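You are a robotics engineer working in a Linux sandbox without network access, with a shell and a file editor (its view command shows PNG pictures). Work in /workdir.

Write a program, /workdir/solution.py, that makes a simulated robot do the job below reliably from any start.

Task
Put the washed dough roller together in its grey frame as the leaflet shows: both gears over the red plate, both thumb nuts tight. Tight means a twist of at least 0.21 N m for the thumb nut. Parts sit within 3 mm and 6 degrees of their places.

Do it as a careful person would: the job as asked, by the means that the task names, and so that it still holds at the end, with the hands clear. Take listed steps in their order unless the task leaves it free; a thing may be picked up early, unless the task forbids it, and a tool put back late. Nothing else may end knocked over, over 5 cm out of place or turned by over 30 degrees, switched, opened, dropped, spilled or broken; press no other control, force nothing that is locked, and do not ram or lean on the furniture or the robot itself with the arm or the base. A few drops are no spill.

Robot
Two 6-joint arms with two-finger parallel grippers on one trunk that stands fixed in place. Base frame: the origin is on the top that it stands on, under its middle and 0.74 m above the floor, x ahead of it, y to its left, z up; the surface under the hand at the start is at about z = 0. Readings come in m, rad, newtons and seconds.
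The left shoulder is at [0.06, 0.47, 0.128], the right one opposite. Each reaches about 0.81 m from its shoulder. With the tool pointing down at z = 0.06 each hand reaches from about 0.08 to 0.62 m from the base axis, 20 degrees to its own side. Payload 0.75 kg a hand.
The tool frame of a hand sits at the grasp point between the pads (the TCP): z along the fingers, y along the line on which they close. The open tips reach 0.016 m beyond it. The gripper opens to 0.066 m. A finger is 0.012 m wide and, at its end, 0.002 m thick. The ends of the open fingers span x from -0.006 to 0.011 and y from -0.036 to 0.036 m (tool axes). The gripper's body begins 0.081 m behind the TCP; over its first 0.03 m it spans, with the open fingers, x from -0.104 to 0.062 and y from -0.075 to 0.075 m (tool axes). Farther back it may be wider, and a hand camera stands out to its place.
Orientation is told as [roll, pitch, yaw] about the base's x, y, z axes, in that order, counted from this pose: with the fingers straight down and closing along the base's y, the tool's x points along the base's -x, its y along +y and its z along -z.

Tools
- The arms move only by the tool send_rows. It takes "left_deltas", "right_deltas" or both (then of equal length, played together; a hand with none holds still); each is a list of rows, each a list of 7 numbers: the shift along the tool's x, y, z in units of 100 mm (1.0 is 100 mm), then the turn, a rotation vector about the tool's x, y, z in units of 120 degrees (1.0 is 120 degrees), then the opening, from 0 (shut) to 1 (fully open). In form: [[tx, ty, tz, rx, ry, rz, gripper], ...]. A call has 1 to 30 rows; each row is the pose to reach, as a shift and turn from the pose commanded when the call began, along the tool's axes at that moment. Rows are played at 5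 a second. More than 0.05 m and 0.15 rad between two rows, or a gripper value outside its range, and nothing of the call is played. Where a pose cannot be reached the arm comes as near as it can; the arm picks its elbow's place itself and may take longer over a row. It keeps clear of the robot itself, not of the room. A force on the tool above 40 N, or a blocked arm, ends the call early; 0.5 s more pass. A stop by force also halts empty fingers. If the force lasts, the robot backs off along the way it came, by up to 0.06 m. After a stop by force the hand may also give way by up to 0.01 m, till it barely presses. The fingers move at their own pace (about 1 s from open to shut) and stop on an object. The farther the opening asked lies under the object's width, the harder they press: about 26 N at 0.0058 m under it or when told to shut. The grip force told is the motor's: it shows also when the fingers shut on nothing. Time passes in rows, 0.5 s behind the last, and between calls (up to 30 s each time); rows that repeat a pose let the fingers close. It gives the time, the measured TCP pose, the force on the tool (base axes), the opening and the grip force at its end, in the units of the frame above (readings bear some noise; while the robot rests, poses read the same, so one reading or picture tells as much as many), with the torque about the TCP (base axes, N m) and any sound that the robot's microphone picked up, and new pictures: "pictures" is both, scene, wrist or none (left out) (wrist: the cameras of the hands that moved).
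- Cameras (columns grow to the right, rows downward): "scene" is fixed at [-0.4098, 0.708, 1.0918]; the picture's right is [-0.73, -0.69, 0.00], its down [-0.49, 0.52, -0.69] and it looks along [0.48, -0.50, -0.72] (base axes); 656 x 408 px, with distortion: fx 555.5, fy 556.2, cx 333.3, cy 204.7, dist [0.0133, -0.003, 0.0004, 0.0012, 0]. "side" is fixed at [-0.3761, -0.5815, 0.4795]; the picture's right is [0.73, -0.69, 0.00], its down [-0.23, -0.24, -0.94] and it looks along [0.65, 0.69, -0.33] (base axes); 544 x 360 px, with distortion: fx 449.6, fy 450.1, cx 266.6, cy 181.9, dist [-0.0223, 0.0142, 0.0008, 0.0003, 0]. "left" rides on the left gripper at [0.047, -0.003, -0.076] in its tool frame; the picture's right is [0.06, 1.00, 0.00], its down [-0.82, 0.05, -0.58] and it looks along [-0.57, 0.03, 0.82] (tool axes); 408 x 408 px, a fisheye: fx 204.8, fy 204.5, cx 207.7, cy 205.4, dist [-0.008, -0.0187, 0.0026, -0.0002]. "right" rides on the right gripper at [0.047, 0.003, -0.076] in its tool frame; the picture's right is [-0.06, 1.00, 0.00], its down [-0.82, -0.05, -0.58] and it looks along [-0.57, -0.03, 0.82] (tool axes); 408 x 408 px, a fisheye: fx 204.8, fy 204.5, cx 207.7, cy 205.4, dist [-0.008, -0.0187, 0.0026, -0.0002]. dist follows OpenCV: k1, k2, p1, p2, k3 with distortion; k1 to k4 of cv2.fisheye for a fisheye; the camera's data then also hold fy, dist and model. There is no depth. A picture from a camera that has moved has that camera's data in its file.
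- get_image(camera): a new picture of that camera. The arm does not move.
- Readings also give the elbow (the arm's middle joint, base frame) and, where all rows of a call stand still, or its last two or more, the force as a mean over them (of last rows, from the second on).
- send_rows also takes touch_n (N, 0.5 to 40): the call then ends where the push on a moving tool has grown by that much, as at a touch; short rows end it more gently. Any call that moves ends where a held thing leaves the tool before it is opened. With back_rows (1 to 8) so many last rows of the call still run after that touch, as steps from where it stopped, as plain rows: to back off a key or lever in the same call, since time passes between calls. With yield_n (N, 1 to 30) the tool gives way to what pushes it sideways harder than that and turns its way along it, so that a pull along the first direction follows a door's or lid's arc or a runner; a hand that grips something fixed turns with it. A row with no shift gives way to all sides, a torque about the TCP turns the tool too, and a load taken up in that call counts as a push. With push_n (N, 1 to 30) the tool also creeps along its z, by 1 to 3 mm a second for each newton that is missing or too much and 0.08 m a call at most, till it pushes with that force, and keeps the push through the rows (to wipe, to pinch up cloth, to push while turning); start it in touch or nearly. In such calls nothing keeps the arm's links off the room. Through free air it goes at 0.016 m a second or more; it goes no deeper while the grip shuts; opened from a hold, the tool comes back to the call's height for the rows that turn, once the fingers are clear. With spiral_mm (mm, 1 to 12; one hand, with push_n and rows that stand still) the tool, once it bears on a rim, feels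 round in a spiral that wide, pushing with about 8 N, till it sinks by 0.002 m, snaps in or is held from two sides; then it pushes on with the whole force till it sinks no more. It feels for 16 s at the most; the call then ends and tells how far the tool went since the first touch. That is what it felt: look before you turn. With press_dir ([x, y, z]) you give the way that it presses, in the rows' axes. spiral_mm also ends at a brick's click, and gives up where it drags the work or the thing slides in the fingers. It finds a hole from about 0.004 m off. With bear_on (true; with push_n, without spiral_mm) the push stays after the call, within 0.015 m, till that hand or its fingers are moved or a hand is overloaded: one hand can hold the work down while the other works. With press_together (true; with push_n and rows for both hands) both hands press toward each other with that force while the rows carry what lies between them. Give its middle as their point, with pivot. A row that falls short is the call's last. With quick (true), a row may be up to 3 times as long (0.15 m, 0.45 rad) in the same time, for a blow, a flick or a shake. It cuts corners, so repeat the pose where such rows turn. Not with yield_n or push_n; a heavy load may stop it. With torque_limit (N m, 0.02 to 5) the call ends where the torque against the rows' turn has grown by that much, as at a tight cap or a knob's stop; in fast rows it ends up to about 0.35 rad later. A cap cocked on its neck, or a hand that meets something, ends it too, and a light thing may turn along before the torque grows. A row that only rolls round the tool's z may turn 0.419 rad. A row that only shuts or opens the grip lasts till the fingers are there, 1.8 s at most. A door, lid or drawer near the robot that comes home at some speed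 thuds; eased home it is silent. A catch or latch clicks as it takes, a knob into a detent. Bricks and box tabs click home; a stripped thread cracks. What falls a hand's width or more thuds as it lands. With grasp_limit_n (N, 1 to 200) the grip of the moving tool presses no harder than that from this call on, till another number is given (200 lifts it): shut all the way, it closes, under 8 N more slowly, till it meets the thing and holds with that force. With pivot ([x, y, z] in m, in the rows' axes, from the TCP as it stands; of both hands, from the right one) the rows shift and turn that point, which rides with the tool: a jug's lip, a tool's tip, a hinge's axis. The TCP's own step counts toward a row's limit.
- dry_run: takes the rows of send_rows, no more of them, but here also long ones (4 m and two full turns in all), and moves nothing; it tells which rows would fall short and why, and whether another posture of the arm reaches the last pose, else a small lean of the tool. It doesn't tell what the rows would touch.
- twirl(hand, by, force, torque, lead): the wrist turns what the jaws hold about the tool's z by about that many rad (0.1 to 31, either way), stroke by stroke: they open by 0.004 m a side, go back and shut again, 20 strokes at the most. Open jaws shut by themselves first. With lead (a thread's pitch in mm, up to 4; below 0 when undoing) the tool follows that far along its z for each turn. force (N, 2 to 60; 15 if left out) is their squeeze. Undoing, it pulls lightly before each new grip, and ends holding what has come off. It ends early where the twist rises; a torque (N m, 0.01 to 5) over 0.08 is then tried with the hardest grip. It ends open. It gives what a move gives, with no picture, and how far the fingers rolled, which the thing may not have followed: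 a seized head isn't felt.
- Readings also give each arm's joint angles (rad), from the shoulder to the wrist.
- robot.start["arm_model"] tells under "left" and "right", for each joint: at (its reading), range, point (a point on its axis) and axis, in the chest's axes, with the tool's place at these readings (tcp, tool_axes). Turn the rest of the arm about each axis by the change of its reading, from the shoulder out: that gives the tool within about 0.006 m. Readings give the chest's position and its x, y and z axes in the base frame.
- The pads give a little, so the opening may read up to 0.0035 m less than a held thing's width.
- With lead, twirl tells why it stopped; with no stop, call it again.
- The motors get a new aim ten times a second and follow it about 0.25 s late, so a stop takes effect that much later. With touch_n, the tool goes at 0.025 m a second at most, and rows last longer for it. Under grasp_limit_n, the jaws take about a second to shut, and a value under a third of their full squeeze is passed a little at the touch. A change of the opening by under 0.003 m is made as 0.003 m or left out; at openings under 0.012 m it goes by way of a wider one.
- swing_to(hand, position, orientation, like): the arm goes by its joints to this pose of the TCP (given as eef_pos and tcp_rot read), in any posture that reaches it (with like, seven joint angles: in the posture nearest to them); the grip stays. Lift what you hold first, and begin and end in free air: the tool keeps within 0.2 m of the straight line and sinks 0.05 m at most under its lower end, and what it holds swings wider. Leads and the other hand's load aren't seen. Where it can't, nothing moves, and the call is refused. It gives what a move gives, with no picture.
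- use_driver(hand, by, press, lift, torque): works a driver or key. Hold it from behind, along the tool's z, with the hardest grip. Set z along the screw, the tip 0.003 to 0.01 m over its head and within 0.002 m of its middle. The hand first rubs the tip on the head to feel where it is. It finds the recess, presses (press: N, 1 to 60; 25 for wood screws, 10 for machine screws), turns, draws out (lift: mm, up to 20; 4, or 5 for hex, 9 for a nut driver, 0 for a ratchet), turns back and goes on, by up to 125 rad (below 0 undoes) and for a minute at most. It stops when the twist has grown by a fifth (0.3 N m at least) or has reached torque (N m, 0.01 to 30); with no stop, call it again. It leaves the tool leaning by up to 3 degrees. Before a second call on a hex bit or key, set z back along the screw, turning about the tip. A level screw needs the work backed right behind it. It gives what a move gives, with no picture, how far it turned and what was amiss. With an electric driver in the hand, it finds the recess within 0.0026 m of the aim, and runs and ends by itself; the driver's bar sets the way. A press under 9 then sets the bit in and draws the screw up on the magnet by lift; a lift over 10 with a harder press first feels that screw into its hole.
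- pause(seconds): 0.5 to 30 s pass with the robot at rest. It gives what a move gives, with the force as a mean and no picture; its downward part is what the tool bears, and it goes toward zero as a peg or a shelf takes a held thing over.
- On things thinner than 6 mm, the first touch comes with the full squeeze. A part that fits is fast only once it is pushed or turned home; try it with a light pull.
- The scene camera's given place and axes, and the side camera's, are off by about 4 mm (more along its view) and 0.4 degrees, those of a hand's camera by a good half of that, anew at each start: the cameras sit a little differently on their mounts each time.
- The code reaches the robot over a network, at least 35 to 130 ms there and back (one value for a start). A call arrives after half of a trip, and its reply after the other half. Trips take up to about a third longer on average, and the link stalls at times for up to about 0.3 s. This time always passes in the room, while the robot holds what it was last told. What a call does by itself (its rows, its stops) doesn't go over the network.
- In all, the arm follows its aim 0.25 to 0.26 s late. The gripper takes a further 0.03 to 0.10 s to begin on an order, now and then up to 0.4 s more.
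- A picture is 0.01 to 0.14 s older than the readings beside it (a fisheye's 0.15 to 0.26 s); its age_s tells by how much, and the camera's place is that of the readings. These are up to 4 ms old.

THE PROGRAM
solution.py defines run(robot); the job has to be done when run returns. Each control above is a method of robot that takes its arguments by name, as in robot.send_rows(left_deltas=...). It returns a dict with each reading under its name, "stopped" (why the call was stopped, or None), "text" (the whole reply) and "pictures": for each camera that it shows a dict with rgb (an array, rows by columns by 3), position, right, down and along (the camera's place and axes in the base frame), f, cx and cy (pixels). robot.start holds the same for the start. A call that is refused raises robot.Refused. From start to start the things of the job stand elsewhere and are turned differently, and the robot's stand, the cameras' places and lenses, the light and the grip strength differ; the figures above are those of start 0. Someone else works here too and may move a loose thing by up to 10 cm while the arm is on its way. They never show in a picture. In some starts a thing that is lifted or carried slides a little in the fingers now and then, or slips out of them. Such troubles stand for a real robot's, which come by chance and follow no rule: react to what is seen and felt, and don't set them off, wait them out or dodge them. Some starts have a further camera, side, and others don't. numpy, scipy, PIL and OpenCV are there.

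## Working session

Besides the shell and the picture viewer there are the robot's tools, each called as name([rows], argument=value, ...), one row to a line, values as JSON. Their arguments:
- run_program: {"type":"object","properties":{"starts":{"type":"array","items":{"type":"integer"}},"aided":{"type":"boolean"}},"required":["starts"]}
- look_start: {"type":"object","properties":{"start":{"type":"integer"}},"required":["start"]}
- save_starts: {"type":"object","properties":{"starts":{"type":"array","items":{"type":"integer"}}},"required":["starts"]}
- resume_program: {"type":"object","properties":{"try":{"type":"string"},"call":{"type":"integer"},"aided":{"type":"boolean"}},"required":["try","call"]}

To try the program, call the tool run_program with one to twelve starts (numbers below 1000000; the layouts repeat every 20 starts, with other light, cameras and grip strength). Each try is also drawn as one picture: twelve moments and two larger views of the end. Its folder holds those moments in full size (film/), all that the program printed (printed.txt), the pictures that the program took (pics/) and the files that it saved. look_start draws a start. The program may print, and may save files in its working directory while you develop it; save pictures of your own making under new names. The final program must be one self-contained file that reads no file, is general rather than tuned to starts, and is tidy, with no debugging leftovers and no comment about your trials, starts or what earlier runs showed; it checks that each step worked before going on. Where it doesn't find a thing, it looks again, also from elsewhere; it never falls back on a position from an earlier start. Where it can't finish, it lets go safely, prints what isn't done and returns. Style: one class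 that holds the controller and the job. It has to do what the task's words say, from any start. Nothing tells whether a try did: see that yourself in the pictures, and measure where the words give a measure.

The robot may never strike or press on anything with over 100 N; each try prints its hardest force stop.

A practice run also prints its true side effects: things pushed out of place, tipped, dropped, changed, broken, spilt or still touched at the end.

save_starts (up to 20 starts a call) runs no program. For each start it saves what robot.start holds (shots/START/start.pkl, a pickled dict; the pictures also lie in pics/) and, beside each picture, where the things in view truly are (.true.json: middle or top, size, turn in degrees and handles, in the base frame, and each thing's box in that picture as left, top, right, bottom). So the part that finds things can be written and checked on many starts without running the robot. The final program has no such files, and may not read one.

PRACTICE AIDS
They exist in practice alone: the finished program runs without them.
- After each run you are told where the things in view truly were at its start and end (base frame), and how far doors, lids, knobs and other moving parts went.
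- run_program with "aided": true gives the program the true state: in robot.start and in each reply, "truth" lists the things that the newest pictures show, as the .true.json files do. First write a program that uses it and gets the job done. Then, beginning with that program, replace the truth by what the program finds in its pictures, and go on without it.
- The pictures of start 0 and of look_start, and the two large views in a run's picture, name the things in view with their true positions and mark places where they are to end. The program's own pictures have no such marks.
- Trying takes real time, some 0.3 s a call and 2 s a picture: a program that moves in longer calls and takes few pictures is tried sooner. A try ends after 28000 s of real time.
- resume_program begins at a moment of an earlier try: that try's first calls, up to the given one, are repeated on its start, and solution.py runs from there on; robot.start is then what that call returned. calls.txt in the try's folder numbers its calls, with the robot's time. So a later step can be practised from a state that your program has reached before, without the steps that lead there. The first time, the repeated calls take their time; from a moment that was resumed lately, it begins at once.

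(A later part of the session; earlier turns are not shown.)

```bash
cd /workdir && cat src/a_geometry.py src/b_models.py
```

```text
"""Puts the dough roller together as its leaflet shows.

Things are found by their colour and measured by laying their edge models over the pictures.
The fixed frame serves as the gauge that calibrates both arms. Every part is measured in the
hand before it is set in, and again in its place after it has been let go.
Poses are 4 x 4 matrices in the base frame; model sizes are written in millimetres.
"""
import itertools
from contextlib import suppress
from types import SimpleNamespace as Bunch

import cv2
import numpy as np
from scipy import ndimage
from scipy.spatial import ConvexHull
from scipy.spatial.transform import Rotation

cv2.setNumThreads(1)

MM, DEG = 1e-3, np.pi / 180
X, Y, Z = np.eye(3)
TOOL_DOWN = np.diag([-1.0, 1.0, -1.0, 1.0])


# ---------------------------------------------------------------- poses

def rigid(position=(0, 0, 0), rotvec=(0, 0, 0)):
    pose = np.eye(4)
    pose[:3, :3] = cv2.Rodrigues(np.array(rotvec, float))[0]
    pose[:3, 3] = position
    return pose


def turn(axis, angle):
    return rigid(rotvec=np.multiply(axis, angle))


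def from_axes(axes, position):
    u, _, v = np.linalg.svd(np.transpose(axes))
    pose = rigid(position)
    pose[:3, :3] = u @ v
    return pose


def inverse(pose):
    back = np.eye(4)
    back[:3, :3] = pose[:3, :3].T
    back[:3, 3] = -pose[:3, 3] @ pose[:3, :3]
    return back


def apply(pose, points):
    return points @ pose[:3, :3].T + pose[:3, 3]


def twist(pose):
    """Shift and rotation vector of a pose."""
    return np.r_[pose[:3, 3], Rotation.from_matrix(pose[:3, :3]).as_rotvec()]


def about(centre, motion):
    """The motion, given in the axes of the pose `centre`, as a motion in the base frame."""
    return centre @ motion @ inverse(centre)


def raised(pose, height):
    return rigid(Z * height) @ pose


def between(start, end, share):
    """The pose that lies a share of the way from one pose to another."""
    step = twist(inverse(start) @ end) * share
    return start @ rigid(step[:3], step[3:])


def norm(vectors):
    return np.sqrt(np.sum(np.square(vectors), -1))


def unit(vectors):
    return vectors / (norm(vectors)[..., None] + 1e-12)


def angle_of(pose):
    return np.arccos(np.clip((np.trace(pose[:3, :3]) - 1) / 2, -1, 1))


# ---------------------------------------------------------------- arm kinematics
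# Joints: waist, shoulder, elbow, forearm roll, wrist pitch, wrist roll.

def chain(arm, q):
    """Tool pose, and a point on each joint's axis with that axis."""
    waist = turn(Z, q[0])
    fore = waist @ turn(Y, q[1] + q[2])
    wrist = fore @ turn(Z, q[3])
    tool = wrist @ turn(Y, q[4]) @ turn(Z, q[5])
    lean = q[1] + arm.crank
    elbow = arm.shoulder + arm.lengths[0] * (np.sin(lean) * waist[:3, 0] + np.cos(lean) * Z)
    centre = elbow + arm.lengths[1] * fore[:3, 2]
    tool[:3, 3] = centre + arm.lengths[2] * tool[:3, 2]
    points = np.array([arm.shoulder, arm.shoulder, elbow, centre, centre, centre])
    axes = np.array([Z, waist[:3, 1], waist[:3, 1], fore[:3, 2], wrist[:3, 1], tool[:3, 2]])
    return tool, points, axes


def forward(arm, q):
    return chain(arm, q)[0]


def jacobian(arm, q, point):
    _, points, axes = chain(arm, q)
    return np.vstack([np.cross(axes, point - points).T, axes.T])


def wrist_offset(arm, tool):
    return tool[:3, 3] - arm.lengths[2] * tool[:3, 2] - arm.shoulder


def solve_joints(arm, tool, roll_near=0.0):
    """Elbow-up joints for a tool pose; a pose out of reach gives a straight elbow."""
    upper, fore, _ = arm.lengths
    reach = wrist_offset(arm, tool)
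    bend = np.arccos(np.clip((reach @ reach - upper ** 2 - fore ** 2) / (2 * upper * fore), -1, 1))
    waist = np.arctan2(reach[1], reach[0])
    lean = (np.arctan2(norm(reach[:2]), reach[2])
            - np.arctan2(fore * np.sin(bend), upper + fore * np.cos(bend)))
    rest = (turn(Z, waist) @ turn(Y, lean + bend))[:3, :3].T @ tool[:3, :3]
    roll = np.arctan2(rest[2, 1], -rest[2, 0])
    roll += 2 * np.pi * np.round((roll_near - roll) / (2 * np.pi))
    return np.array([waist, lean - arm.crank, bend + arm.crank, np.arctan2(rest[1, 2], rest[0, 2]),
                     np.arccos(np.clip(rest[2, 2], -1, 1)), roll])


def gravity_load(arm, q, payload=0.0):
    """Relative moment of the arm's weight, and of a payload in its hand, about each joint."""
    tool, points, axes = chain(arm, q)
    load = np.zeros(6)
    hand = tool[:3, 3] - 0.1 * tool[:3, 2]
    for place, mass, joints in ((points[2], 0.5, 2), (points[4], 0.5, 4), (hand, 1.0, 6),
                                (tool[:3, 3], payload, 6)):
        lever = place - points[:joints]
        load[:joints] += mass * (axes[:joints, 1] * lever[:, 0] - axes[:joints, 0] * lever[:, 1])
    return load


# ---------------------------------------------------------------- edge models

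def box(x0, x1, y0, y1, z0, z1):
    return np.array(list(itertools.product((x0, x1), (y0, y1), (z0, z1))), float)


def ring(radius, z, x=0.0, y=0.0):
    angles = np.linspace(0, 2 * np.pi, 25)
    return np.c_[x + radius * np.cos(angles), y + radius * np.sin(angles), np.full(25, z)]


def cylinder(radius, z0, z1, x=0.0, y=0.0):
    return np.vstack([ring(radius, z0, x, y)[1:], ring(radius, z1, x, y)[1:]])


def disc(radius, x0, x1):
    """A cylinder along x."""
    return cylinder(radius, x0, x1)[:, [2, 0, 1]]


def solid(pieces):
    """A union of convex pieces, each given by its corners."""
    hulls = [ConvexHull(np.asarray(piece) * MM) for piece in pieces]
    planes = [h.equations[np.unique(np.round(h.equations * 1e5).astype(int), True, axis=0)[1]]
              for h in hulls]
    corners = np.vstack([h.points for h in hulls])
    low, high = corners.min(0), corners.max(0)
    return Bunch(hulls=hulls, planes=np.vstack(planes), corners=corners, centre=(low + high) / 2,
                 half=(high - low) / 2, radius=norm(high - low) / 2,
                 first=np.cumsum([0] + [len(p) for p in planes[:-1]]))


def distance(shape, points):
    """How far at least each point lies outside the shape; below zero inside it."""
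    heights = points @ shape.planes[:, :3].T + shape.planes[:, 3]
    return np.maximum.reduceat(heights, shape.first, axis=1).min(1)


def clearance(points, things, far=0.03):
    """Least distance of the points from the (shape, pose) things, counted up to `far`."""
    least = far
    middle = points.mean(0)
    radius = norm(points - middle).max()
    for shape, pose in things:
        if norm(apply(pose, shape.centre) - middle) < radius + shape.radius + least:
            local = (points - pose[:3, 3]) @ pose[:3, :3]
            local = local[(np.abs(local - shape.centre) < shape.half + max(least, 0)).all(1)]
            if len(local):
                least = min(least, distance(shape, local).min())
    return least


def hides(shape, eye, points, grow=-0.06 * MM):
    """Which of the sight lines from the eye to the points pass through the shape."""
    gap = (grow - shape.planes[:, :3] @ eye - shape.planes[:, 3]).astype(np.float32)
    rate = ((points - eye) @ shape.planes[:, :3].T).astype(np.float32)
    rate[np.abs(rate) < 1e-9] = 1e-9
    crossing = gap / rate
    enter = np.maximum.reduceat(np.where(rate < 0, crossing, 0), shape.first, axis=1)
    leave = np.minimum.reduceat(np.where(rate > 0, crossing, 1), shape.first, axis=1)
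    return (np.maximum(enter, 0) < np.minimum(leave, 1)).any(1)


def edge_model(pieces, lines=(), step=1.0):
    """A solid with sample points along its creases, its outline edges and any drawn lines."""
    shape = solid(pieces)
    edges = []
    for hull in shape.hulls:
        normal = hull.equations[:, :3]
        for a, neighbours in enumerate(hull.neighbors):
            for k, b in enumerate(neighbours):
                if a < b and normal[a] @ normal[b] < 0.9995:
                    edges.append((*hull.points[np.delete(hull.simplices[a], k)], normal[a], normal[b]))
    for line in lines:
        edges += [(a * MM, b * MM, Z, -Z) for a, b in zip(line[:-1], line[1:])]
    samples = []
    for start, end, left, right in edges:
        count = max(1, round(norm(end - start) / (step * MM)))
        samples += [(start + (end - start) * (k + 0.5) / count, unit(end - start), left, right)
                    for k in range(count)]
    points, along, left, right = np.transpose(samples, (1, 0, 2))
    across = np.cross(along, left)
    filled = sum(6 * (distance(shape, points + 0.05 * MM * (np.cos(a) * left + np.sin(a) * across)) < 0)
                 for a in (np.arange(60) + 0.37) * 6 * DEG)
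    bend = (left * right).sum(1)
    keep = np.where(bend > 0.93, filled <= 190, (np.abs(filled - 183) > 23) & (filled < 345))
    keep = np.flatnonzero(keep | (bend < -0.999))
    keep = keep[np.unique(np.round(points[keep] * 2e4).astype(int), True, axis=0)[1]]
    keep = np.random.default_rng(0).permutation(keep)
    shape.points, shape.along = points[keep], along[keep]
    shape.left, shape.right, shape.smooth = left[keep], right[keep], bend[keep] > 0.93
    return shape


def surface_points(shape, spacing):
    """Points spread over the faces of a solid."""
    found = []
    for hull in shape.hulls:
        for corners in hull.points[hull.simplices]:
            n = int(norm(corners - np.roll(corners, 1, 0)).max() / (0.6 * spacing)) + 1
            i, j = np.triu_indices(n + 1)
            found.append(np.c_[i, j - i, n - j] @ corners / n)
    found = np.vstack(found)
    return found[np.unique(np.floor(found / spacing).astype(int), True, axis=0)[1]]


# ---------------------------------------------------------------- the things
# In the frame's axes x runs along the rollers toward the red plate.

def frame_pieces():
    pieces = [box(-85, 115, -75, 75, 0, 8), box(79, 112.5, -50, 50, 8, 12.5),
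              box(115, 138, -12.4, 12.4, 0, 3), box(-108, -85, -12.4, 12.4, 0, 3)]
    post = np.vstack([box(57, 73, 15.5, 36, 8, 124), box(59, 71, 17.5, 36, 124, 128)])
    key = np.vstack([box(-20, 20, 43, 63, 45.6, 53.6), box(-18, 18, 45, 61, 53.6, 58.3)])
    for side in (1, -1):
        pieces += [post * [side, 1, 1], post * [side, -1, 1],
                   box(57, 73, -15.5, 15.5, 8, 30) * [side, 1, 1],
                   cylinder(3.8, 128, 156, 65 * side, 27 * side),
                   box(-25.7, 25.7, 37.2, 68.7, 8, 45.6) * [1, side, 1], key * [1, side, 1]]
    return pieces


def block_pieces(height, groove_above, groove_below):
    angles = np.linspace(0, np.pi / 2, 5)
    arc = 6.5 * np.c_[np.sin(angles), np.cos(angles)]
    half = [box(-11.5, 11.5, 6.5, 15, 0, height), box(8.5, 11.5, 15, 19, 0, height),
            box(-11.5, -8.5, 15, 19, 0, height)]
    half += [np.array([(x, y, z) for x in (-11.5, 11.5) for y, depth in arc[k:k + 2]
                       for z in (depth * groove_below, height - depth * groove_above)]) for k in range(4)]
    return half + [piece * [1, -1, 1] for piece in half]


def roller_pieces(handwheel, ribs=True):
    pieces = [disc(6, -82, 101 if handwheel else 94), disc(9.3, -53, 53), disc(21, 83.5, 93.3),
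              disc(14 if ribs else 20.1, -48.6, 48.6)]
    if ribs:
        pieces += [disc(20.1, 15.33 * k - 1.15, 15.33 * k + 1.15) for k in range(-2, 3)]
        pieces += [disc(20.1, 44.7, 48.6), disc(20.1, -48.6, -44.7)]
    return pieces + [disc(27.5, 101, 111)] * handwheel


def chute_pieces():
    return [box(-46, 46, -28, 28, 15, 18), box(42.5, 46, -28, 28, 18, 34),
            box(-46, -42.5, -28, 28, 18, 34), box(-24.5, 24.5, -14.3, 14.3, 0, 15)]


def bridge_pieces():
    return [box(53, 77, -38, 38, 0, 12), box(-77, -53, -38, 38, 0, 12), box(-53, 53, -14, 14, 0, 12)]


def leaflet_model():
    """The leaning board with its printed grid; y runs away from the reader."""
    def on_board(points):
        return apply(turn(X, 62 * DEG), np.array(points, float))

    lines = [[(-202, up, 0.1), (202, up, 0.1)] for up in (8, 95, 183, 270)]
    lines += [[(across, 95, 0.1), (across, 270, 0.1)] for across in (-101, 0, 101)]
    return edge_model([on_board(box(-210, 210, 0, 300, -1, 0))], map(on_board, lines), step=5)


FRAME = edge_model(frame_pieces(), step=2)
FRAME_WALLS = solid(frame_pieces()[4:])
RED_PLATE = np.array([96, 0, 12.5]) * MM
LEAFLET = leaflet_model()
LEAFLET_STAND = solid([np.vstack([box(-210, 210, -10, 185, 0, 0), box(-210, 210, 135, 145, 267, 267)])])
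WALL = solid([box(-900, 900, 195, 400, 0, 900)])
HANDWHEEL = solid([disc(27.5, 101, 111)])
REST = solid([box(-75, 75, -80, 80, 0, 12), box(55, 75, -80, 80, 0, 39), box(-75, -55, -80, 80, 0, 39)])
# The space over the frame that a part which has fallen on it may take up.
SHROUD = solid([box(-100, 115, -85, 85, 0, 185)])
ROBOT_FEET = solid([cylinder(50, 0, 700), cylinder(105, 0, 30, 60, 470), cylinder(105, 0, 30, 60, -470),
                    cylinder(70, 0, 190, 60, 470), cylinder(70, 0, 190, 60, -470)])


# ---------------------------------------------------------------- the hand, in the tool's axes

FULL_OPENING = 0.066
PINCH = np.array([2.5, 0, 15.4]) * MM
FINGER_PIECES = [np.vstack([box(-1.6, 8, 0, 3, 15, 15.4), box(-13, 14.5, 3.3, 22, -20, -20),
                            box(-25, 21, 5.5, 27, -45, -45)]),
                 box(-29, 29.5, 6.5, 29, -62, -41), box(-21, 20, 7.5, 28, -74, -60)]
FINGERS = {side: solid([piece * [1, side, 1] for piece in FINGER_PIECES]) for side in (1, -1)}
FINGER_POINTS = surface_points(FINGERS[1], 4.5 * MM)
RAIL = solid([box(-22, 19, -75, 75, -100, -73)])
PALM_POINTS = np.vstack([
    surface_points(RAIL, 6 * MM),
    surface_points(solid([box(-33, 28, -30, 30, -130, -84), box(-102, -48, -21, 21, -150, -90),
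                          box(38, 55, -9, 9, -95, -72)]), 7 * MM),
    surface_points(solid([box(-35, 35, -35, 35, -235, -130)]), 20 * MM)])


def hand_points(opening):
    finger = FINGER_POINTS + Y * opening / 2
    return np.vstack([finger, finger * [1, -1, 1], PALM_POINTS])


def finger_lines(opening):
    """Points and directions of the finger edges that the hand camera sees against the room."""
    corners = np.array([(7.96, 0, 15.4), (-0.9, -0.15, 14.9), (-23.1, 6.1, -45.6),
                        (7.95, 3.56, 15.6), (14.2, 22.2, -19.9)]) * MM + Y * opening / 2
    points, along = [], []
    for a, b, count in ((0, 1, 8), (1, 2, 30), (3, 4, 25)):
        for side in (1, -1):
            start, end = corners[[a, b]] * [1, side, 1]
            points += list(start + np.linspace(0.1, 0.92, count)[:, None] * (end - start))
            along += [unit(end - start)] * count
    return np.array(points), np.array(along)


# ---------------------------------------------------------------- the parts and the steps

TILTS = range(-40, 41, 10)
ALL_ROUND = range(-180, 180, 10)
ON_SIDE, ON_END, OVERTURNED = turn(X, np.pi / 2), turn(Y, np.pi / 2), turn(X, np.pi)
MAKESHIFT = 16


def pinches(point, yaws, width, tilts, beyond=0.0, pinch=PINCH, cost=0.0, seats=True):
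    """Grasps with the fingertips at or beyond a point of a part, leaning about the closing line."""
    grasps = []
    for yaw, tilt in itertools.product(yaws, tilts):
        corner = 0 if beyond else 4.5 * abs(np.sin(tilt * DEG))
        tool = (rigid((point + Z * corner) * MM, Z * yaw * DEG) @ TOOL_DOWN @ turn(Y, tilt * DEG)
                @ rigid(Z * beyond * MM - pinch))
        grasps.append(Bunch(tool=tool, width=width * MM, cost=cost, seats=seats))
    return grasps


def makeshifts(axis, width, *coordinates):
    """Grasps from all round that close along an axis at each point of a grid, for a part that lies awkwardly."""
    return [Bunch(tool=from_axes([np.roll(axis, 1), side * axis, np.cross(np.roll(axis, 1), side * axis)],
                                 np.multiply(point, MM)) @ turn(Y, tilt * DEG) @ rigid(-PINCH),
                  width=width * MM, cost=MAKESHIFT + norm(point[:2]) / 5, seats=False)
            for point in itertools.product(*coordinates) for side in (1, -1) for tilt in range(0, 360, 15)]


def make_kind(name, colour, pieces, grasps, seats, entry, lines=(), lies=(), **more):
    """A kind of part.

    `entry` is the height over its seat at which it first has to fit. `alike` are the motions that
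    leave it as it is, `rests` the ways it lies on the table, upright first, and `laid` the way in
    which it is laid out. `patch` is the piece of it that shows its colour.
    """
    kind = Bunch(name=name, colour=colour, shape=edge_model(pieces, lines), grasps=grasps,
                 seats=[rigid(np.multiply(seat, MM)) for seat in seats], entry=entry * MM, hover=(entry + 22) * MM,
                 alike=[np.eye(4), turn(Z, np.pi)], yaw_step=10, upright=np.eye(4), laid=np.eye(4), drops=[0.0],
                 mass=0.03, gloss=0.3, pitch=None, handwheel=None, lean_cost=0.0)
    kind.body = kind.patch = kind.shape
    vars(kind).update(more)
    kind.flip = about(rigid(kind.shape.centre), OVERTURNED)
    kind.skin = surface_points(kind.body, 7 * MM)
    kind.spots = np.random.default_rng(0).permutation(surface_points(kind.patch, 4 * MM))[:60]
    kind.rests = [raised(pose, -apply(pose, kind.shape.corners)[:, 2].min()) for pose in (kind.upright, *lies)]
    return kind


def block_kind(name, colour, height, grooves, seat, tips, **more):
    middle = (0, 0, height / 2)
    grasps = pinches((0, 0, tips), [90], 23, TILTS) + pinches(middle, [90], 23, ALL_ROUND, 2, cost=5)
    for tilt in ALL_ROUND:
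        # A finger has to lie across a flange: along the channel between the flanges it would wedge.
        for x in [0] if 40 <= abs(tilt) <= 140 else [10, -10]:
            grasps += pinches((x, 0, height / 2), [0], 38, [tilt], 2, cost=12, seats=False)
    levels = 5, height / 2, height - 5
    grasps += (makeshifts(X, 23, [0], [10], levels) + makeshifts(Y, 38, [10], [0], levels)
               + makeshifts(Z, height, [-6, 0, 6], [10.5], [height / 2]))
    alike, lies = [np.eye(4), turn(Z, np.pi)], [ON_END, ON_SIDE]
    if grooves[0] == grooves[1]:
        alike += [raised(OVERTURNED @ pose, height * MM) for pose in alike]
    else:
        lies.append(OVERTURNED)
    return make_kind(name, colour, block_pieces(height, *grooves), grasps, [(65, 0, seat), (-65, 0, seat)],
                     128 - seat, lies=lies, alike=alike, **more)


def roller_kind(name, handwheel, seat, balance, slope):
    grasps = pinches((balance, 0, 0), [0, 180], 40, range(-30, 31, 10), 8)
    for shift in (0, -12, 12, -24, 24):
        grasps += pinches((balance + shift, 0, 0), [0, 180], 40, range(-50, 51, 10), 5,
                          cost=MAKESHIFT + abs(shift), seats=False)
    return make_kind(
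        name, 'brass', roller_pieces(handwheel), grasps,
        [(0.6, 0, seat)], 6, hover=(152 - seat) * MM, handwheel=handwheel, mass=0.25, gloss=0.8,
        alike=[turn(X, lean * DEG) for lean in (0, -8, 8, -16, 16, -25, 25)], lean_cost=0.5, yaw_step=6,
        upright=turn(Y, -slope * DEG), laid=rigid(Z * 36 * MM),
        body=solid(roller_pieces(handwheel, ribs=False)), patch=solid([disc(21, 83.5, 93.3)]))


def chute_kind():
    grasps = [grasp for y in (0, -10, 10)
              for grasp in pinches((44.25, y, 22), [90, -90], 3.5, TILTS, cost=(y / 8) ** 2)]
    grasps += pinches((0, 0, 16.5), [0], 56, ALL_ROUND, 6, cost=8, seats=False)
    grasps += (makeshifts(X, 3.5, [44.25], [-20, 0, 20], [25]) + makeshifts(X, 49, [0], [0], [6])
               + makeshifts(Z, 3, [-33, 33], [20], [16.5]))
    return make_kind('dough chute', 'green', chute_pieces(), grasps, [(0, 53, 45.6), (0, -53, 45.6)], 12.7,
                     lies=[ON_SIDE, OVERTURNED])


def bridge_kind():
    grasps = pinches((0, 0, 4), [0], 28, TILTS) + pinches((0, 0, 6), [0], 28, ALL_ROUND, 2, cost=8, seats=False)
    grasps += (makeshifts(X, 24, [65], [-25, 25], [6]) + makeshifts(Y, 28, [30], [0], [6])
               + makeshifts(Z, 12, [0, 30], [-6, 6], [6]))
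    return make_kind('bridge bar', 'black', bridge_pieces(), grasps, [(0, 0, 128)], 28, lies=[ON_SIDE, OVERTURNED],
                     lines=[ring(4.5, z, 65 * side, 27 * side) for side in (1, -1) for z in (-0.05, 12.05)])


def nut_kind():
    grasps = [grasp for tilt in (0, 2, -2, 4, -4, 6, -6)
              for grasp in pinches((0, 0, 4.5 + abs(tilt) / 2), [0], 28, [tilt], pinch=PINCH * Z, cost=abs(tilt))]
    grasps += pinches((0, 0, 10.5), [0], 28, ALL_ROUND, 4, seats=False) + makeshifts(Z, 16, [0], [5], [8])
    return make_kind('thumb nut', 'brass', [cylinder(15, 5.5, 16), cylinder(9, 0, 5.5)], grasps,
                     [(65, 27, 140), (-65, -27, 140)], 16, lines=[ring(4.2, 16.05), ring(4.2, -0.05)],
                     lies=[ON_END, OVERTURNED], alike=[turn(Z, yaw * DEG) for yaw in range(0, 360, 30)],
                     pitch=1.25 * MM)


CHUTE = chute_kind()
STEPS = [block_kind('lower bearing block', 'brass', 18, (1, 0), 30, 6, drops=np.arange(0, 0.041, 0.004)),
         roller_kind('handwheel roller', True, 47.5, 15.3, 2.8),
         block_kind('middle bearing block', 'blue', 41, (1, 1), 48, 26),
         roller_kind('plain roller', False, 88.5, 7.7, 0.4),
         block_kind('upper bearing block', 'black', 38, (0, 1), 89, 25),
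         CHUTE, bridge_kind(), nut_kind()]


def headings(kind, rest, step):
    """The poses of a part that rests in some way, turned about the vertical as far as they differ."""
    def repeats(yaw):
        return any(angle_of(inverse(rest @ alike) @ turn(Z, yaw * DEG) @ rest) < DEG for alike in kind.alike)

    span = step if repeats(30) else 180 if repeats(180) else 360
    return [turn(Z, yaw * DEG) @ rest for yaw in range(0, span, step)]
```

```bash
cd /workdir && cat src/c_vision.py src/d_arms.py
```

```text
# ---------------------------------------------------------------- pictures

LYING_SLACK = (8 * MM, 8 * MM, 2.5 * MM, 0.6 * DEG, 0.6 * DEG, 10 * DEG)
FREE_SLACK = [1.5 * MM] * 3 + [3 * DEG] * 3


def project(view, points):
    """Pixels of points in the base frame."""
    p = (points - view.pose[:3, 3]) @ view.pose[:3, :3]
    k = view.dist
    if view.fisheye:
        off_axis = np.hypot(p[:, 0], p[:, 1]) + 1e-12
        angle = np.arctan2(off_axis, p[:, 2])
        a2 = np.minimum(angle, 1.5) ** 2
        flat = p[:, :2] * (angle * (1 + a2 * (k[0] + a2 * (k[1] + a2 * (k[2] + a2 * k[3]))))
                           / off_axis)[:, None]
    else:
        a, b = np.clip(p[:, :2] / np.maximum(p[:, 2:], 1e-3), -1.5, 1.5).T
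        r2 = a * a + b * b
        gain = 1 + r2 * (k[0] + r2 * (k[1] + r2 * k[4]))
        flat = np.c_[a * gain + 2 * k[2] * a * b + k[3] * (r2 + 2 * a * a),
                     b * gain + 2 * k[3] * a * b + k[2] * (r2 + 2 * b * b)]
    return flat * view.focal + view.centre


def sight_line(view, pixel):
    """Direction in the base frame in which a pixel looks."""
    undistort = cv2.fisheye.undistortPoints if view.fisheye else cv2.undistortPoints
    flat = ((np.asarray(pixel, float) - view.centre) / view.focal).reshape(1, 1, 2)
    return view.pose[:3, :3] @ unit(np.r_[undistort(flat, np.eye(3), view.dist).ravel(), 1])


def at_height(view, pixel, height):
    line = sight_line(view, pixel)
    return view.pose[:3, 3] + line * (height - view.pose[2, 3]) / min(line[2], -1e-3)


def make_view(picture):
    """A picture with its lens, its place and its colour gradients."""
    rgb = np.asarray(picture['rgb'], np.float32)[..., :3]
    smooth = cv2.GaussianBlur(rgb, (0, 0), 0.5)
    view = Bunch(
        rgb=smooth, fisheye=picture.get('model') == 'fisheye',
        focal=np.array([picture['f'], picture.get('fy', picture['f'])]),
        centre=np.array([picture['cx'], picture['cy']]),
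        dist=np.array(picture.get('dist', [0.0] * 5), float),
        pose=from_axes([picture[axis] for axis in ('right', 'down', 'along')], picture['position']),
        dx=cv2.Scharr(smooth, -1, 1, 0) / 32, dy=cv2.Scharr(smooth, -1, 0, 1) / 32,
        light=cv2.GaussianBlur(rgb.mean(2), (0, 0), 3) + 25, edges={}, colours=None, fingers=[])
    view.usable = np.zeros(rgb.shape[:2], bool)
    view.usable[3:-3, 3:-3] = True
    if view.fisheye:
        rows, columns = np.indices(rgb.shape[:2])
        view.usable &= np.hypot(columns - view.centre[0], rows - view.centre[1]) < 1.035 * view.focal[0]
    return view


def lookup(image, pixels):
    columns = np.clip(np.rint(pixels[..., 0]).astype(int), 0, image.shape[1] - 1)
    rows = np.clip(np.rint(pixels[..., 1]).astype(int), 0, image.shape[0] - 1)
    return image[rows, columns]


def in_sight(view, points, hiders=()):
    """Which points lie in the picture, with neither the fingers nor the (shape, pose) hiders before them."""
    seen = lookup(view.usable, project(view, points))
    for group, grow in ((view.fingers, 0.8 * MM), (hiders, -0.06 * MM)):
        for shape, pose in group:
            back = inverse(pose)
            eye, local = apply(back, view.pose[:3, 3]), apply(back, points)
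            near = seen & (norm(np.cross(unit(local - eye), shape.centre - eye)) < shape.radius + MM)
            if near.any():
                seen[near] = ~hides(shape, eye, local[near], grow)
    return seen


def facing(shape, sight):
    """Which of the first edge samples, seen along these lines, are creases on the near side or outlines."""
    count = sight.shape[-2]
    left, right = ((sight * normals[:count]).sum(-1) > 0 for normals in (shape.left, shape.right))
    return np.where(shape.smooth[:count], left != right, left | right)


def visible_edges(view, shape, pose, hiders=(), most=500):
    """Indices of the edge samples that show in the picture, and the share that nothing else hides."""
    eye = apply(inverse(pose), view.pose[:3, 3])
    sight = unit(eye - shape.points)
    index = np.flatnonzero(facing(shape, sight) & (np.abs((sight * shape.along).sum(1)) < 0.98))[:3 * most]
    index = index[~hides(shape, eye, shape.points[index])]
    seen = in_sight(view, apply(pose, shape.points[index]), hiders)
    return index[seen][:most], seen.sum() / max(1, len(seen))


def edge_pixels(view, points, along):
    """Pixels of edge points and the normals of the edges there."""
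    pixels, ahead = np.split(project(view, np.vstack([points, points + 1e-4 * along])), 2)
    tangent = unit(ahead - pixels)
    return pixels, np.c_[-tangent[:, 1], tangent[:, 0]]


def find_edges(view, pixels, normals, spread):
    """Offset of the likeliest picture edge along each normal, and the trust in it (0 to 1)."""
    reach = np.ceil(2.5 * spread + 1)
    offsets = np.arange(-reach, reach + 0.1, 0.5, dtype=np.float32)
    (u, v), (nu, nv) = (a.astype(np.float32).T[..., None] for a in (pixels, normals))
    dx, dy = (sum(cv2.remap(image, u + nu * offsets - side * nv, v + nv * offsets + side * nu,
                            cv2.INTER_CUBIC) for side in (-0.9, 0.9)) for image in (view.dx, view.dy))
    across = norm(dx * nu[..., None] + dy * nv[..., None])
    lengthwise = norm(dx * nv[..., None] - dy * nu[..., None])
    strength = np.maximum(across - 0.7 * lengthwise, 0) / (0.042 * lookup(view.light, pixels)[:, None])
    before, here, after = strength[:, :-2], strength[:, 1:-1], strength[:, 2:]
    peak = (here > before) & (here >= after)
    place = np.where(peak, offsets[1:-1] + 0.25 * (before - after)
                     / np.minimum(before - 2 * here + after, -1e-9), 0)
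    weight = (peak * here ** 2 / (here ** 2 + 1) * (1 + 0.25 * np.log1p(here))
              * np.exp(-0.5 * (place / spread) ** 2))
    best = np.arange(len(pixels)), weight.argmax(1)
    return place[best], weight[best] / (weight.sum(1) + 0.25)


def fit_points(view, edges_at, centre, slack, spreads):
    """The motion that lays edges on the picture's edges.

    edges_at(motion) gives the points and directions of the unmoved edges to use. The motion is a
    shift and turn in the axes of the pose `centre`, held back by the six standard deviations `slack`.
    """
    step, result = np.zeros(6), Bunch(motion=np.eye(4), quality=0.0, evidence=0.0, information=np.zeros((6, 6)))
    stiffness, axes = np.diag(1 / np.square(slack)), centre[:3, :3]
    for count, spread in enumerate(spreads):
        if count % 3 == 0:
            points, along = edges_at(result.motion)
            if len(points) < 15:
                result.quality = 0.0
                break
        moved = apply(result.motion, points)
        pixels, normals = edge_pixels(view, moved, along @ result.motion[:3, :3].T)
        offset, trust = find_edges(view, pixels, normals, spread)
        nudged = project(view, (moved + 1e-5 * axes.T[:, None]).reshape(-1, 3)).reshape(3, -1, 2)
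        slope = ((nudged - pixels) * normals).sum(2).T / 1e-5
        slope = np.c_[slope, np.cross((moved - centre[:3, 3]) @ axes - step[:3], slope)]
        weighted = slope.T * trust * min(0.5, 150 / len(points)) / spread ** 2
        result.information = weighted @ slope
        step += np.linalg.solve(result.information + stiffness, weighted @ offset - stiffness @ step)
        result.motion, result.quality = about(centre, rigid(step[:3], step[3:])), trust.mean()
        result.evidence = (trust - 0.53).sum()
    return result


def fit(view, shape, pose, slack, hiders=(), centre=None, spreads=(2.5, 2, 1.5, 1.2, 1, 0.8, 0.8)):
    """The pose near the given one in which the shape best matches the picture."""
    shown = []

    def edges_at(motion):
        index, share = visible_edges(view, shape, motion @ pose, hiders)
        shown.append(share)
        return apply(pose, shape.points[index]), shape.along[index] @ pose[:3, :3].T

    if centre is None:
        centre = rigid(apply(pose, shape.centre))
    result = fit_points(view, edges_at, centre, slack, spreads)
    result.pose, result.shown, result.centre = result.motion @ pose, shown[-1], centre
    return result


def edge_map(view, blur):
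    """How much of an edge of each of eight directions lies at or near each pixel."""
    if blur not in view.edges:
        xx, xy, yy = ((a * b).mean(2) / view.light ** 2
                      for a, b in ((view.dx, view.dx), (view.dx, view.dy), (view.dy, view.dy)))
        layers = []
        for angle in np.arange(8) * np.pi / 8:
            c, s = float(np.cos(angle)), float(np.sin(angle))
            across = np.abs(c * c * xx + 2 * c * s * xy + s * s * yy)
            strength = np.maximum(np.sqrt(across) - 1.2 * np.sqrt(np.abs(xx + yy - across)), 0)
            strength = cv2.dilate(strength / (strength + 0.04) * view.usable, np.ones((3, 3)))
            layers.append(cv2.GaussianBlur(strength, (0, 0), blur))
        layers = np.stack(layers, 2)
        view.edges[blur] = layers - 0.6 * layers.mean(2, keepdims=True)
    return view.edges[blur]


def edge_layer(normals):
    return np.rint(np.arctan2(normals[:, 1], normals[:, 0]) * 8 / np.pi).astype(int) % 8


def rank(view, shape, poses, hiders=(), reach=0, blur=1.2, alike=False):
    """(score, pose, pixel of the shape's middle) for each pose, best first.

    Each outline may slide by `reach` pixels. With `alike`, all poses show the same edges.
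    """
    layers = edge_map(view, blur)
    steps = np.linspace(-reach, reach, min(2 * reach + 1, 13))
    slides = np.stack(np.meshgrid(steps, steps), 2).reshape(-1, 1, 2)
    if alike:
        index = visible_edges(view, shape, poses[len(poses) // 2], hiders, 160)[0]
    ranking = []
    for pose in poses:
        if not alike:
            index = visible_edges(view, shape, pose, hiders, 120)[0]
        if len(index) < 15:
            continue
        pixels, normals = edge_pixels(view, apply(pose, shape.points[index]),
                                      shape.along[index] @ pose[:3, :3].T)
        spots = np.clip(np.rint(pixels + slides).astype(int), 0, np.array(layers.shape[1::-1]) - 1)
        scores = layers[spots[..., 1], spots[..., 0], edge_layer(normals)].sum(1) / (len(index) + 10)
        middle = project(view, apply(pose, shape.centre)[None])[0] + slides[scores.argmax(), 0]
        ranking.append((scores.max(), pose, middle))
    return sorted(ranking, key=lambda entry: -entry[0])


def slid(view, shape, pose, pixel):
    """The pose, shifted level so that the shape's middle shows at the pixel."""
    middle = apply(pose, shape.centre)
    return rigid(at_height(view, pixel, middle[2]) - middle) @ pose


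def grounded(view, shape, found):
    """The pose of a fit, moved along its sight line to the height and slant at which it was guessed to rest."""
    level = turn(Z, twist(found.motion)[5]) @ inverse(found.motion) @ found.pose
    return slid(view, shape, level, project(view, apply(found.pose, shape.centre)[None])[0])


def silhouette(view, things):
    """Mask of the pixels that the (shape, pose) things cover."""
    mask = np.zeros(view.usable.shape, np.uint8)
    for shape, pose in things:
        pixels = np.rint(project(view, apply(pose, shape.corners)) * 8).astype(np.int32)
        for piece in np.split(pixels, np.cumsum([len(hull.points) for hull in shape.hulls[:-1]])):
            cv2.fillConvexPoly(mask, cv2.convexHull(piece), 1, shift=3)
    return mask > 0


def widened(mask, pixels):
    return cv2.dilate(mask.astype(np.uint8), np.ones((2 * pixels + 1,) * 2)) > 0


def colour_masks(view):
    """Pixels of each of the parts' colours, judged against the pale table."""
    if view.colours is None:
        sample = view.rgb[::4, ::4][view.usable[::4, ::4]]
        white = np.median(sample[sample.sum(1) >= np.median(sample.sum(1))], 0)
        r, g, b = np.moveaxis((cv2.GaussianBlur(view.rgb, (0, 0), 0.6) + 4) / (white + 4), 2, 0)
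        masks = {'red': (r > 1.7 * g) & (r > 1.6 * b) & (r > 0.25),
                 'green': (g > 1.3 * r) & (g > 1.12 * b) & (g > 0.12),
                 'blue': (b > 1.45 * r) & (b > 1.2 * g) & (b > 0.15),
                 'brass': (g - b > 0.3 * r) & (r > 0.97 * g) & (g - b > 1.5 * (r - g)) & (r > 0.2)}
        masks['black'] = (r + g + b < 1.62) & (r < 1.3 * b + 0.02) & ~np.any(list(masks.values()), 0)
        view.free = view.usable & ~widened(silhouette(view, view.fingers), 2)
        view.colours = {name: mask & view.free for name, mask in masks.items()}
    return view.colours


def blobs(mask):
    """(area, middle pixel) of the patches in a mask, largest first."""
    mask = cv2.morphologyEx(mask.astype(np.uint8), cv2.MORPH_CLOSE, np.ones((3, 3)))
    mask = cv2.morphologyEx(mask, cv2.MORPH_OPEN, np.ones((3, 3)))
    _, _, stats, middles = cv2.connectedComponentsWithStats(mask)
    return sorted(((area, middle) for area, middle in zip(stats[1:, 4], middles[1:]) if area >= 20),
                  key=lambda blob: -blob[0])


def match(view, kind, pose, slack, hiders, centre=None, **options):
    """The fit of a part, scored by its edges and by how well its colours fill their outlines."""
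    result = fit(view, kind.shape, pose, slack, hiders, centre, **options)
    colours = colour_masks(view)
    eye, middle = view.pose[:3, 3], apply(result.pose, kind.patch.centre)
    nearer = [(shape, place) for shape, place in hiders
              if hides(shape, apply(inverse(place), eye), apply(inverse(place), middle)[None])[0]]
    free = view.free & ~silhouette(view, nearer)
    outline = silhouette(view, [(kind.patch, result.pose)]) & free
    rim = widened(outline, 5) & ~widened(silhouette(view, [(kind.shape, result.pose), *hiders]), 1)
    result.filled, spilt = ((colours[kind.colour] & zone).sum() / (outline.sum() + 1) for zone in (outline, rim))
    result.area = outline.sum()
    result.score = result.quality * min(1.0, result.filled + kind.gloss) / (1 + 2 * spilt)
    return result


def wheel_agrees(view, kind, pose):
    """Whether a roller at this pose shows a handwheel exactly if its kind has one."""
    wheel = silhouette(view, [(HANDWHEEL, pose)]) & view.free & ~silhouette(view, [(kind.patch, pose)])
    return wheel.sum() > 30 and (colour_masks(view)['black'][wheel].mean() > 0.45) == kind.handwheel


def refind(view, kind, pose, hiders, may_be_overturned=False):
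    """The match of a part that should lie within a centimetre or so of a pose."""
    reach = int(np.clip(1.5 / norm(pose[:3, 3] - view.pose[:3, 3]), 3, 12))
    centre = rigid(apply(pose, kind.shape.centre))
    poses = [about(centre, turn(Z, yaw * DEG)) @ pose for yaw in (0, -4, 4, -9, 9)]
    ranking = rank(view, kind.shape, poses, hiders, reach)[:3] + rank(view, kind.shape, poses, hiders, 2 * reach, 2)[:2]
    guesses = [slid(view, kind.shape, guess, middle) for _, guess, middle in ranking] or [pose]
    found, *flipped = (max((match(view, kind, guess @ side, LYING_SLACK, hiders) for guess in guesses),
                           key=lambda found: found.score) for side in [np.eye(4)] + [kind.flip] * may_be_overturned)
    return flipped[0] if flipped and flipped[0].evidence > found.evidence + 2 else found


def identify(view, kind, area, pixel, hiders, rests):
    """The best match of a kind of part with a patch of its colour, or None."""
    matches = []
    for rest in rests:
        if 0.25 < area / (silhouette(view, [(kind.patch, slid(view, kind.patch, rest, pixel))]).sum() + 1) < 3:
            poses = [slid(view, kind.patch, pose, pixel) for pose in headings(kind, rest, kind.yaw_step)]
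            matches += [match(view, kind, slid(view, kind.shape, pose, middle), LYING_SLACK, hiders) for _, pose, middle
                        in rank(view, kind.shape, poses, hiders, 2 + int(0.25 * area ** 0.5))[:3]]
    matches = [found for found in matches if kind.handwheel is None or wheel_agrees(view, kind, found.pose)]
    return max(matches, key=lambda found: found.score, default=None)


def coloured_spots(views, colour, things, same_colour):
    """Middles of the lumps of space between the things that the views agree to show in a colour, largest first."""
    grid = np.moveaxis(np.mgrid[-0.15:0.75:0.007, -0.8:0.8:0.007, 0.005:0.17:0.007], 0, -1)
    points, tells, shows = grid.reshape(-1, 3), [], []
    for view in views:
        mask, pixels = colour_masks(view)[colour], project(view, points)
        free = view.free & ~widened(silhouette(view, same_colour), 3)
        sight = view.pose[:3, 3] - points
        tells.append(lookup(free, pixels) & (norm(sight) < np.minimum(0.45, 2 * sight[:, 2])))
        shows.append(lookup(mask, pixels) & tells[-1])
    index = np.flatnonzero(np.sum(shows, 0) >= 2)
    for shape, pose in things:
        index = index[distance(shape, apply(inverse(pose), points[index])) > 2 * MM]
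    seen = np.array([in_sight(view, points[index], things) for view in views])
    looks, hits = ((seen & np.array(votes)[:, index]).sum(0) for votes in (tells, shows))
    weights = np.zeros(grid.shape[:3])
    weights.flat[index] = np.maximum(hits - 2 * (looks - hits) - 1, 0)
    labels, count = ndimage.label(weights)
    lumps = [(weights[labels == k].sum(), np.average(grid[labels == k], 0, weights[labels == k]))
             for k in range(1, count + 1)]
    log('  lumps', [(int(w), m / MM) for w, m in sorted(lumps, key=lambda lump: -lump[0])[:5]])  #D
    return [middle for weight, middle in sorted(lumps, key=lambda lump: -lump[0]) if weight > 8]


def agreement(view, kind, turns, places, blur):
    """For many poses at once: how well a part's edges and colour lie on those of the picture."""
    points, along = kind.shape.points[:160], kind.shape.along[:160]
    back = turns.transpose(0, 2, 1)
    shown = facing(kind.shape, (view.pose[:3, 3] - places) @ turns - points)
    pixels, normals = edge_pixels(view, (points @ back + places)[shown], (along @ back)[shown])
    edges = np.zeros(shown.shape)
    edges[shown] = lookup(edge_map(view, blur), pixels)[np.arange(len(pixels)), edge_layer(normals)]
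    inner = (kind.patch.centre + 0.85 * (kind.spots - kind.patch.centre)) @ back + places
    filled = lookup(colour_masks(view)[kind.colour], project(view, inner.reshape(-1, 3))).reshape(len(turns), -1)
    return edges.sum(1) / (shown.sum(1) + 10) + 0.3 * filled.mean(1)


def any_poses(views, kind, spot):
    """Likely poses of a part that lies in any way with its colour at a spot, by climbing from random ones."""
    def placed():
        return (middles - turns @ kind.patch.centre)[:, None]

    random = np.random.default_rng(0)
    turns, middles = Rotation.random(4000, random).as_matrix(), random.normal(spot, 3 * MM, (4000, 3))
    for count, size in enumerate(np.geomspace(1, 0.12, 16)):
        scores = sum(agreement(view, kind, turns, placed(), 4 if size > 0.5 else 2) for view in views)
        best = np.arange(4000) if count == 0 else scores.reshape(-1, 10).argmax(1) + np.arange(0, len(scores), 10)
        best = best[np.argsort(-scores[best])[:int(260 * size)]]
        turns, middles = np.repeat(turns[best], 10, 0), np.repeat(middles[best], 10, 0)
        steps = random.normal(0, size, (len(turns), 6)) * (np.arange(len(turns)) % 10 > 0)[:, None]
        middles = middles + steps[:, :3] * 3.5 * MM
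        turns = Rotation.from_rotvec(steps[:, 3:] * 5 * MM / kind.shape.radius).as_matrix() @ turns
    return [from_axes(axes.T, place[0]) for axes, place in zip(turns[::10], placed()[::10])]


def locate(views, kind, spot, hiders):
    """Score and pose of a part that lies in any way with its colour at a spot."""
    found = [(0.0, None)]
    for pose in any_poses(views, kind, spot):
        scores = []
        for view in views * 2:
            result = match(view, kind, pose, FREE_SLACK, hiders)
            pose = result.pose
            scores.append((result.score, result.shown + 0.01))
        scores, shares = np.transpose(scores[len(views):])
        if clearance(apply(pose, kind.skin), [thing for thing in hiders if thing[0] is not REST]) > -3.5 * MM:
            found.append((np.average(scores, weights=shares), pose))
    return max(found, key=lambda entry: entry[0])


# ---------------------------------------------------------------- the arms

JOINTS = [0, 1, 3, 4, 5, 6]
JOINT_LOW = np.array([-2.8, -1.6, 0.0, -2.4, 0.35, -2.95])
JOINT_HIGH = np.array([2.8, 1.15, 2.7, 2.4, 2.12, 2.95])
LEAST_BEND = 0.36
# About how far the hand moves when a joint turns by one radian.
JOINT_SWEEP = np.array([0.5, 0.5, 0.3, 0.2, 0.2, 0.1])
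# What the readings may be off by: joint zeros; sag of shoulder, elbow and wrist; the camera's mount.
ERROR_SPREAD = np.array([18, 10, 8, 40, 30, 50, 10, 10, 30, 0.4, 0.4, 0.7, 3, 3, 3]) * 1e-3
# How far a joint's aim leads the joint: a constant, by its load, by its way, and by both.
LAG = np.array([[0, 0, 3, 0], [6, -44, 16, 0], [0, -17, 10, 0], [0, 0, 4, 0], [0, 0, 4.5, 0], [0, 0, 5, 0]]) * 1e-3
LAG_SPREAD = np.array([[1, 0, 1.5, 0], [5, 12, 4, 6], [4, 12, 3, 6], [1, 30, 2, 0], [1, 30, 2, 0], [1, 0, 2, 0]]) * 1e-3
AIM_SCATTER = np.array([2, 2.5, 3, 3, 3.5, 3]) * 1e-3


def read_tool(reading, name):
    tool = rigid(reading[name + '_eef_pos'])
    tool[:3, :3] = Rotation.from_euler('xyz', reading[name + '_tcp_rot']).as_matrix()
    return tool @ TOOL_DOWN


def make_arm(start, name):
    model = start['arm_model'][name]
    outward = 1 if name == 'left' else -1
    points = np.vstack([np.array(model['point'])[[1, 3, 5]], model['tcp']]) + start['chest position']
    links = np.diff(points, axis=0)
    heading = turn(Z, -outward * model['at'][0])[:3, 0]
    return Bunch(name=name, outward=outward, shoulder=points[0], lengths=norm(links),
                 crank=np.arctan2(links[0] @ heading, links[0, 2]) - model['at'][1],
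                 errors=np.zeros(15), lag=LAG.copy(), lag_doubt=np.array([np.diag(s ** 2) for s in LAG_SPREAD]),
                 aim=None, aim_known=False, grip=1.0, part=None, grasp=None, held=None, parked=False,
                 idle_torques=[])


def true_joints(arm, q, errors):
    sag = np.zeros(6)
    sag[[1, 2, 4]] = errors[6:9]
    return q + errors[:6] + sag * gravity_load(arm, q)


def true_tool(arm, q):
    return forward(arm, true_joints(arm, q, arm.errors))


def true_camera(arm, q, errors):
    return forward(arm, true_joints(arm, q, errors)) @ arm.mount @ rigid(errors[9:12], errors[12:])


def joints_for(arm, tool, roll_near=0.0):
    """The joint readings at which the tool truly has this pose."""
    q = solve_joints(arm, tool, roll_near)
    return 2 * q - true_joints(arm, q, arm.errors)


def strain(arm, tool):
    """How awkward a tool pose is for the arm; infinite beyond its range."""
    if norm(wrist_offset(arm, tool)) > arm.lengths[:2].sum():
        return np.inf
    q = solve_joints(arm, tool) - arm.errors[:6]
    room, bend = np.minimum(q - JOINT_LOW, JOINT_HIGH - q).min(), q[2] - arm.crank
    if room < 0 or bend < LEAST_BEND:
        return np.inf
    return (max(0, 0.8 - bend) / 0.15) ** 2 + (max(0, 0.25 - room) / 0.1) ** 2


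def crowding(tool, opening, things):
    """How tight a spot the hand is in; infinite where it would touch something."""
    points = apply(tool, hand_points(opening))
    gap = min(clearance(points, things, 12 * MM), points[-len(PALM_POINTS):, 2].min() - 8 * MM)
    return np.inf if gap < MM or points[:, 2].min() < MM else (4 - gap / (3 * MM)) ** 2


def lag_terms(arm, q, way):
    load = gravity_load(arm, q, arm.part.kind.mass if arm.part else 0.0)
    return np.c_[np.ones(6), load, way, way * np.abs(load)]


def learn_lag(arm, way):
    """One Kalman step for each joint that was driven in free air."""
    terms = lag_terms(arm, arm.q, way)
    for joint in np.flatnonzero(way):
        doubt, term = arm.lag_doubt[joint], terms[joint]
        doubt[0, 0] += (0.2 * AIM_SCATTER[joint]) ** 2
        gain = doubt @ term / (term @ doubt @ term + AIM_SCATTER[joint] ** 2)
        miss = arm.aim[joint] - arm.q[joint] - arm.lag[joint] @ term
        arm.lag[joint] += gain * np.clip(miss, -0.012, 0.012)
        doubt -= np.outer(gain, term @ doubt)


def best_nudge(slopes, miss):
    """The joint step that mends a miss best, given that every joint that moves adds its own scatter."""
    best, least = np.zeros(6), miss @ miss
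    scatter = (slopes ** 2).sum(0) * AIM_SCATTER ** 2
    for chosen in map(np.array, itertools.product((False, True), repeat=6)):
        columns = slopes * chosen
        step = np.linalg.solve(columns.T @ columns + 400 * np.eye(6), columns.T @ miss)
        cost = np.sum((miss - columns @ step) ** 2) + 0.4 * scatter[chosen].sum() + 0.02 * chosen.sum()
        if cost < least:
            best, least = step, cost
    return best


def hand_pose(position, yaw=0.0, pitch=0.0):
    """A tool pose whose camera faces along the yaw, with the fingers pitched that way."""
    return rigid(position, Z * yaw) @ turn(Y, -pitch) @ TOOL_DOWN
```

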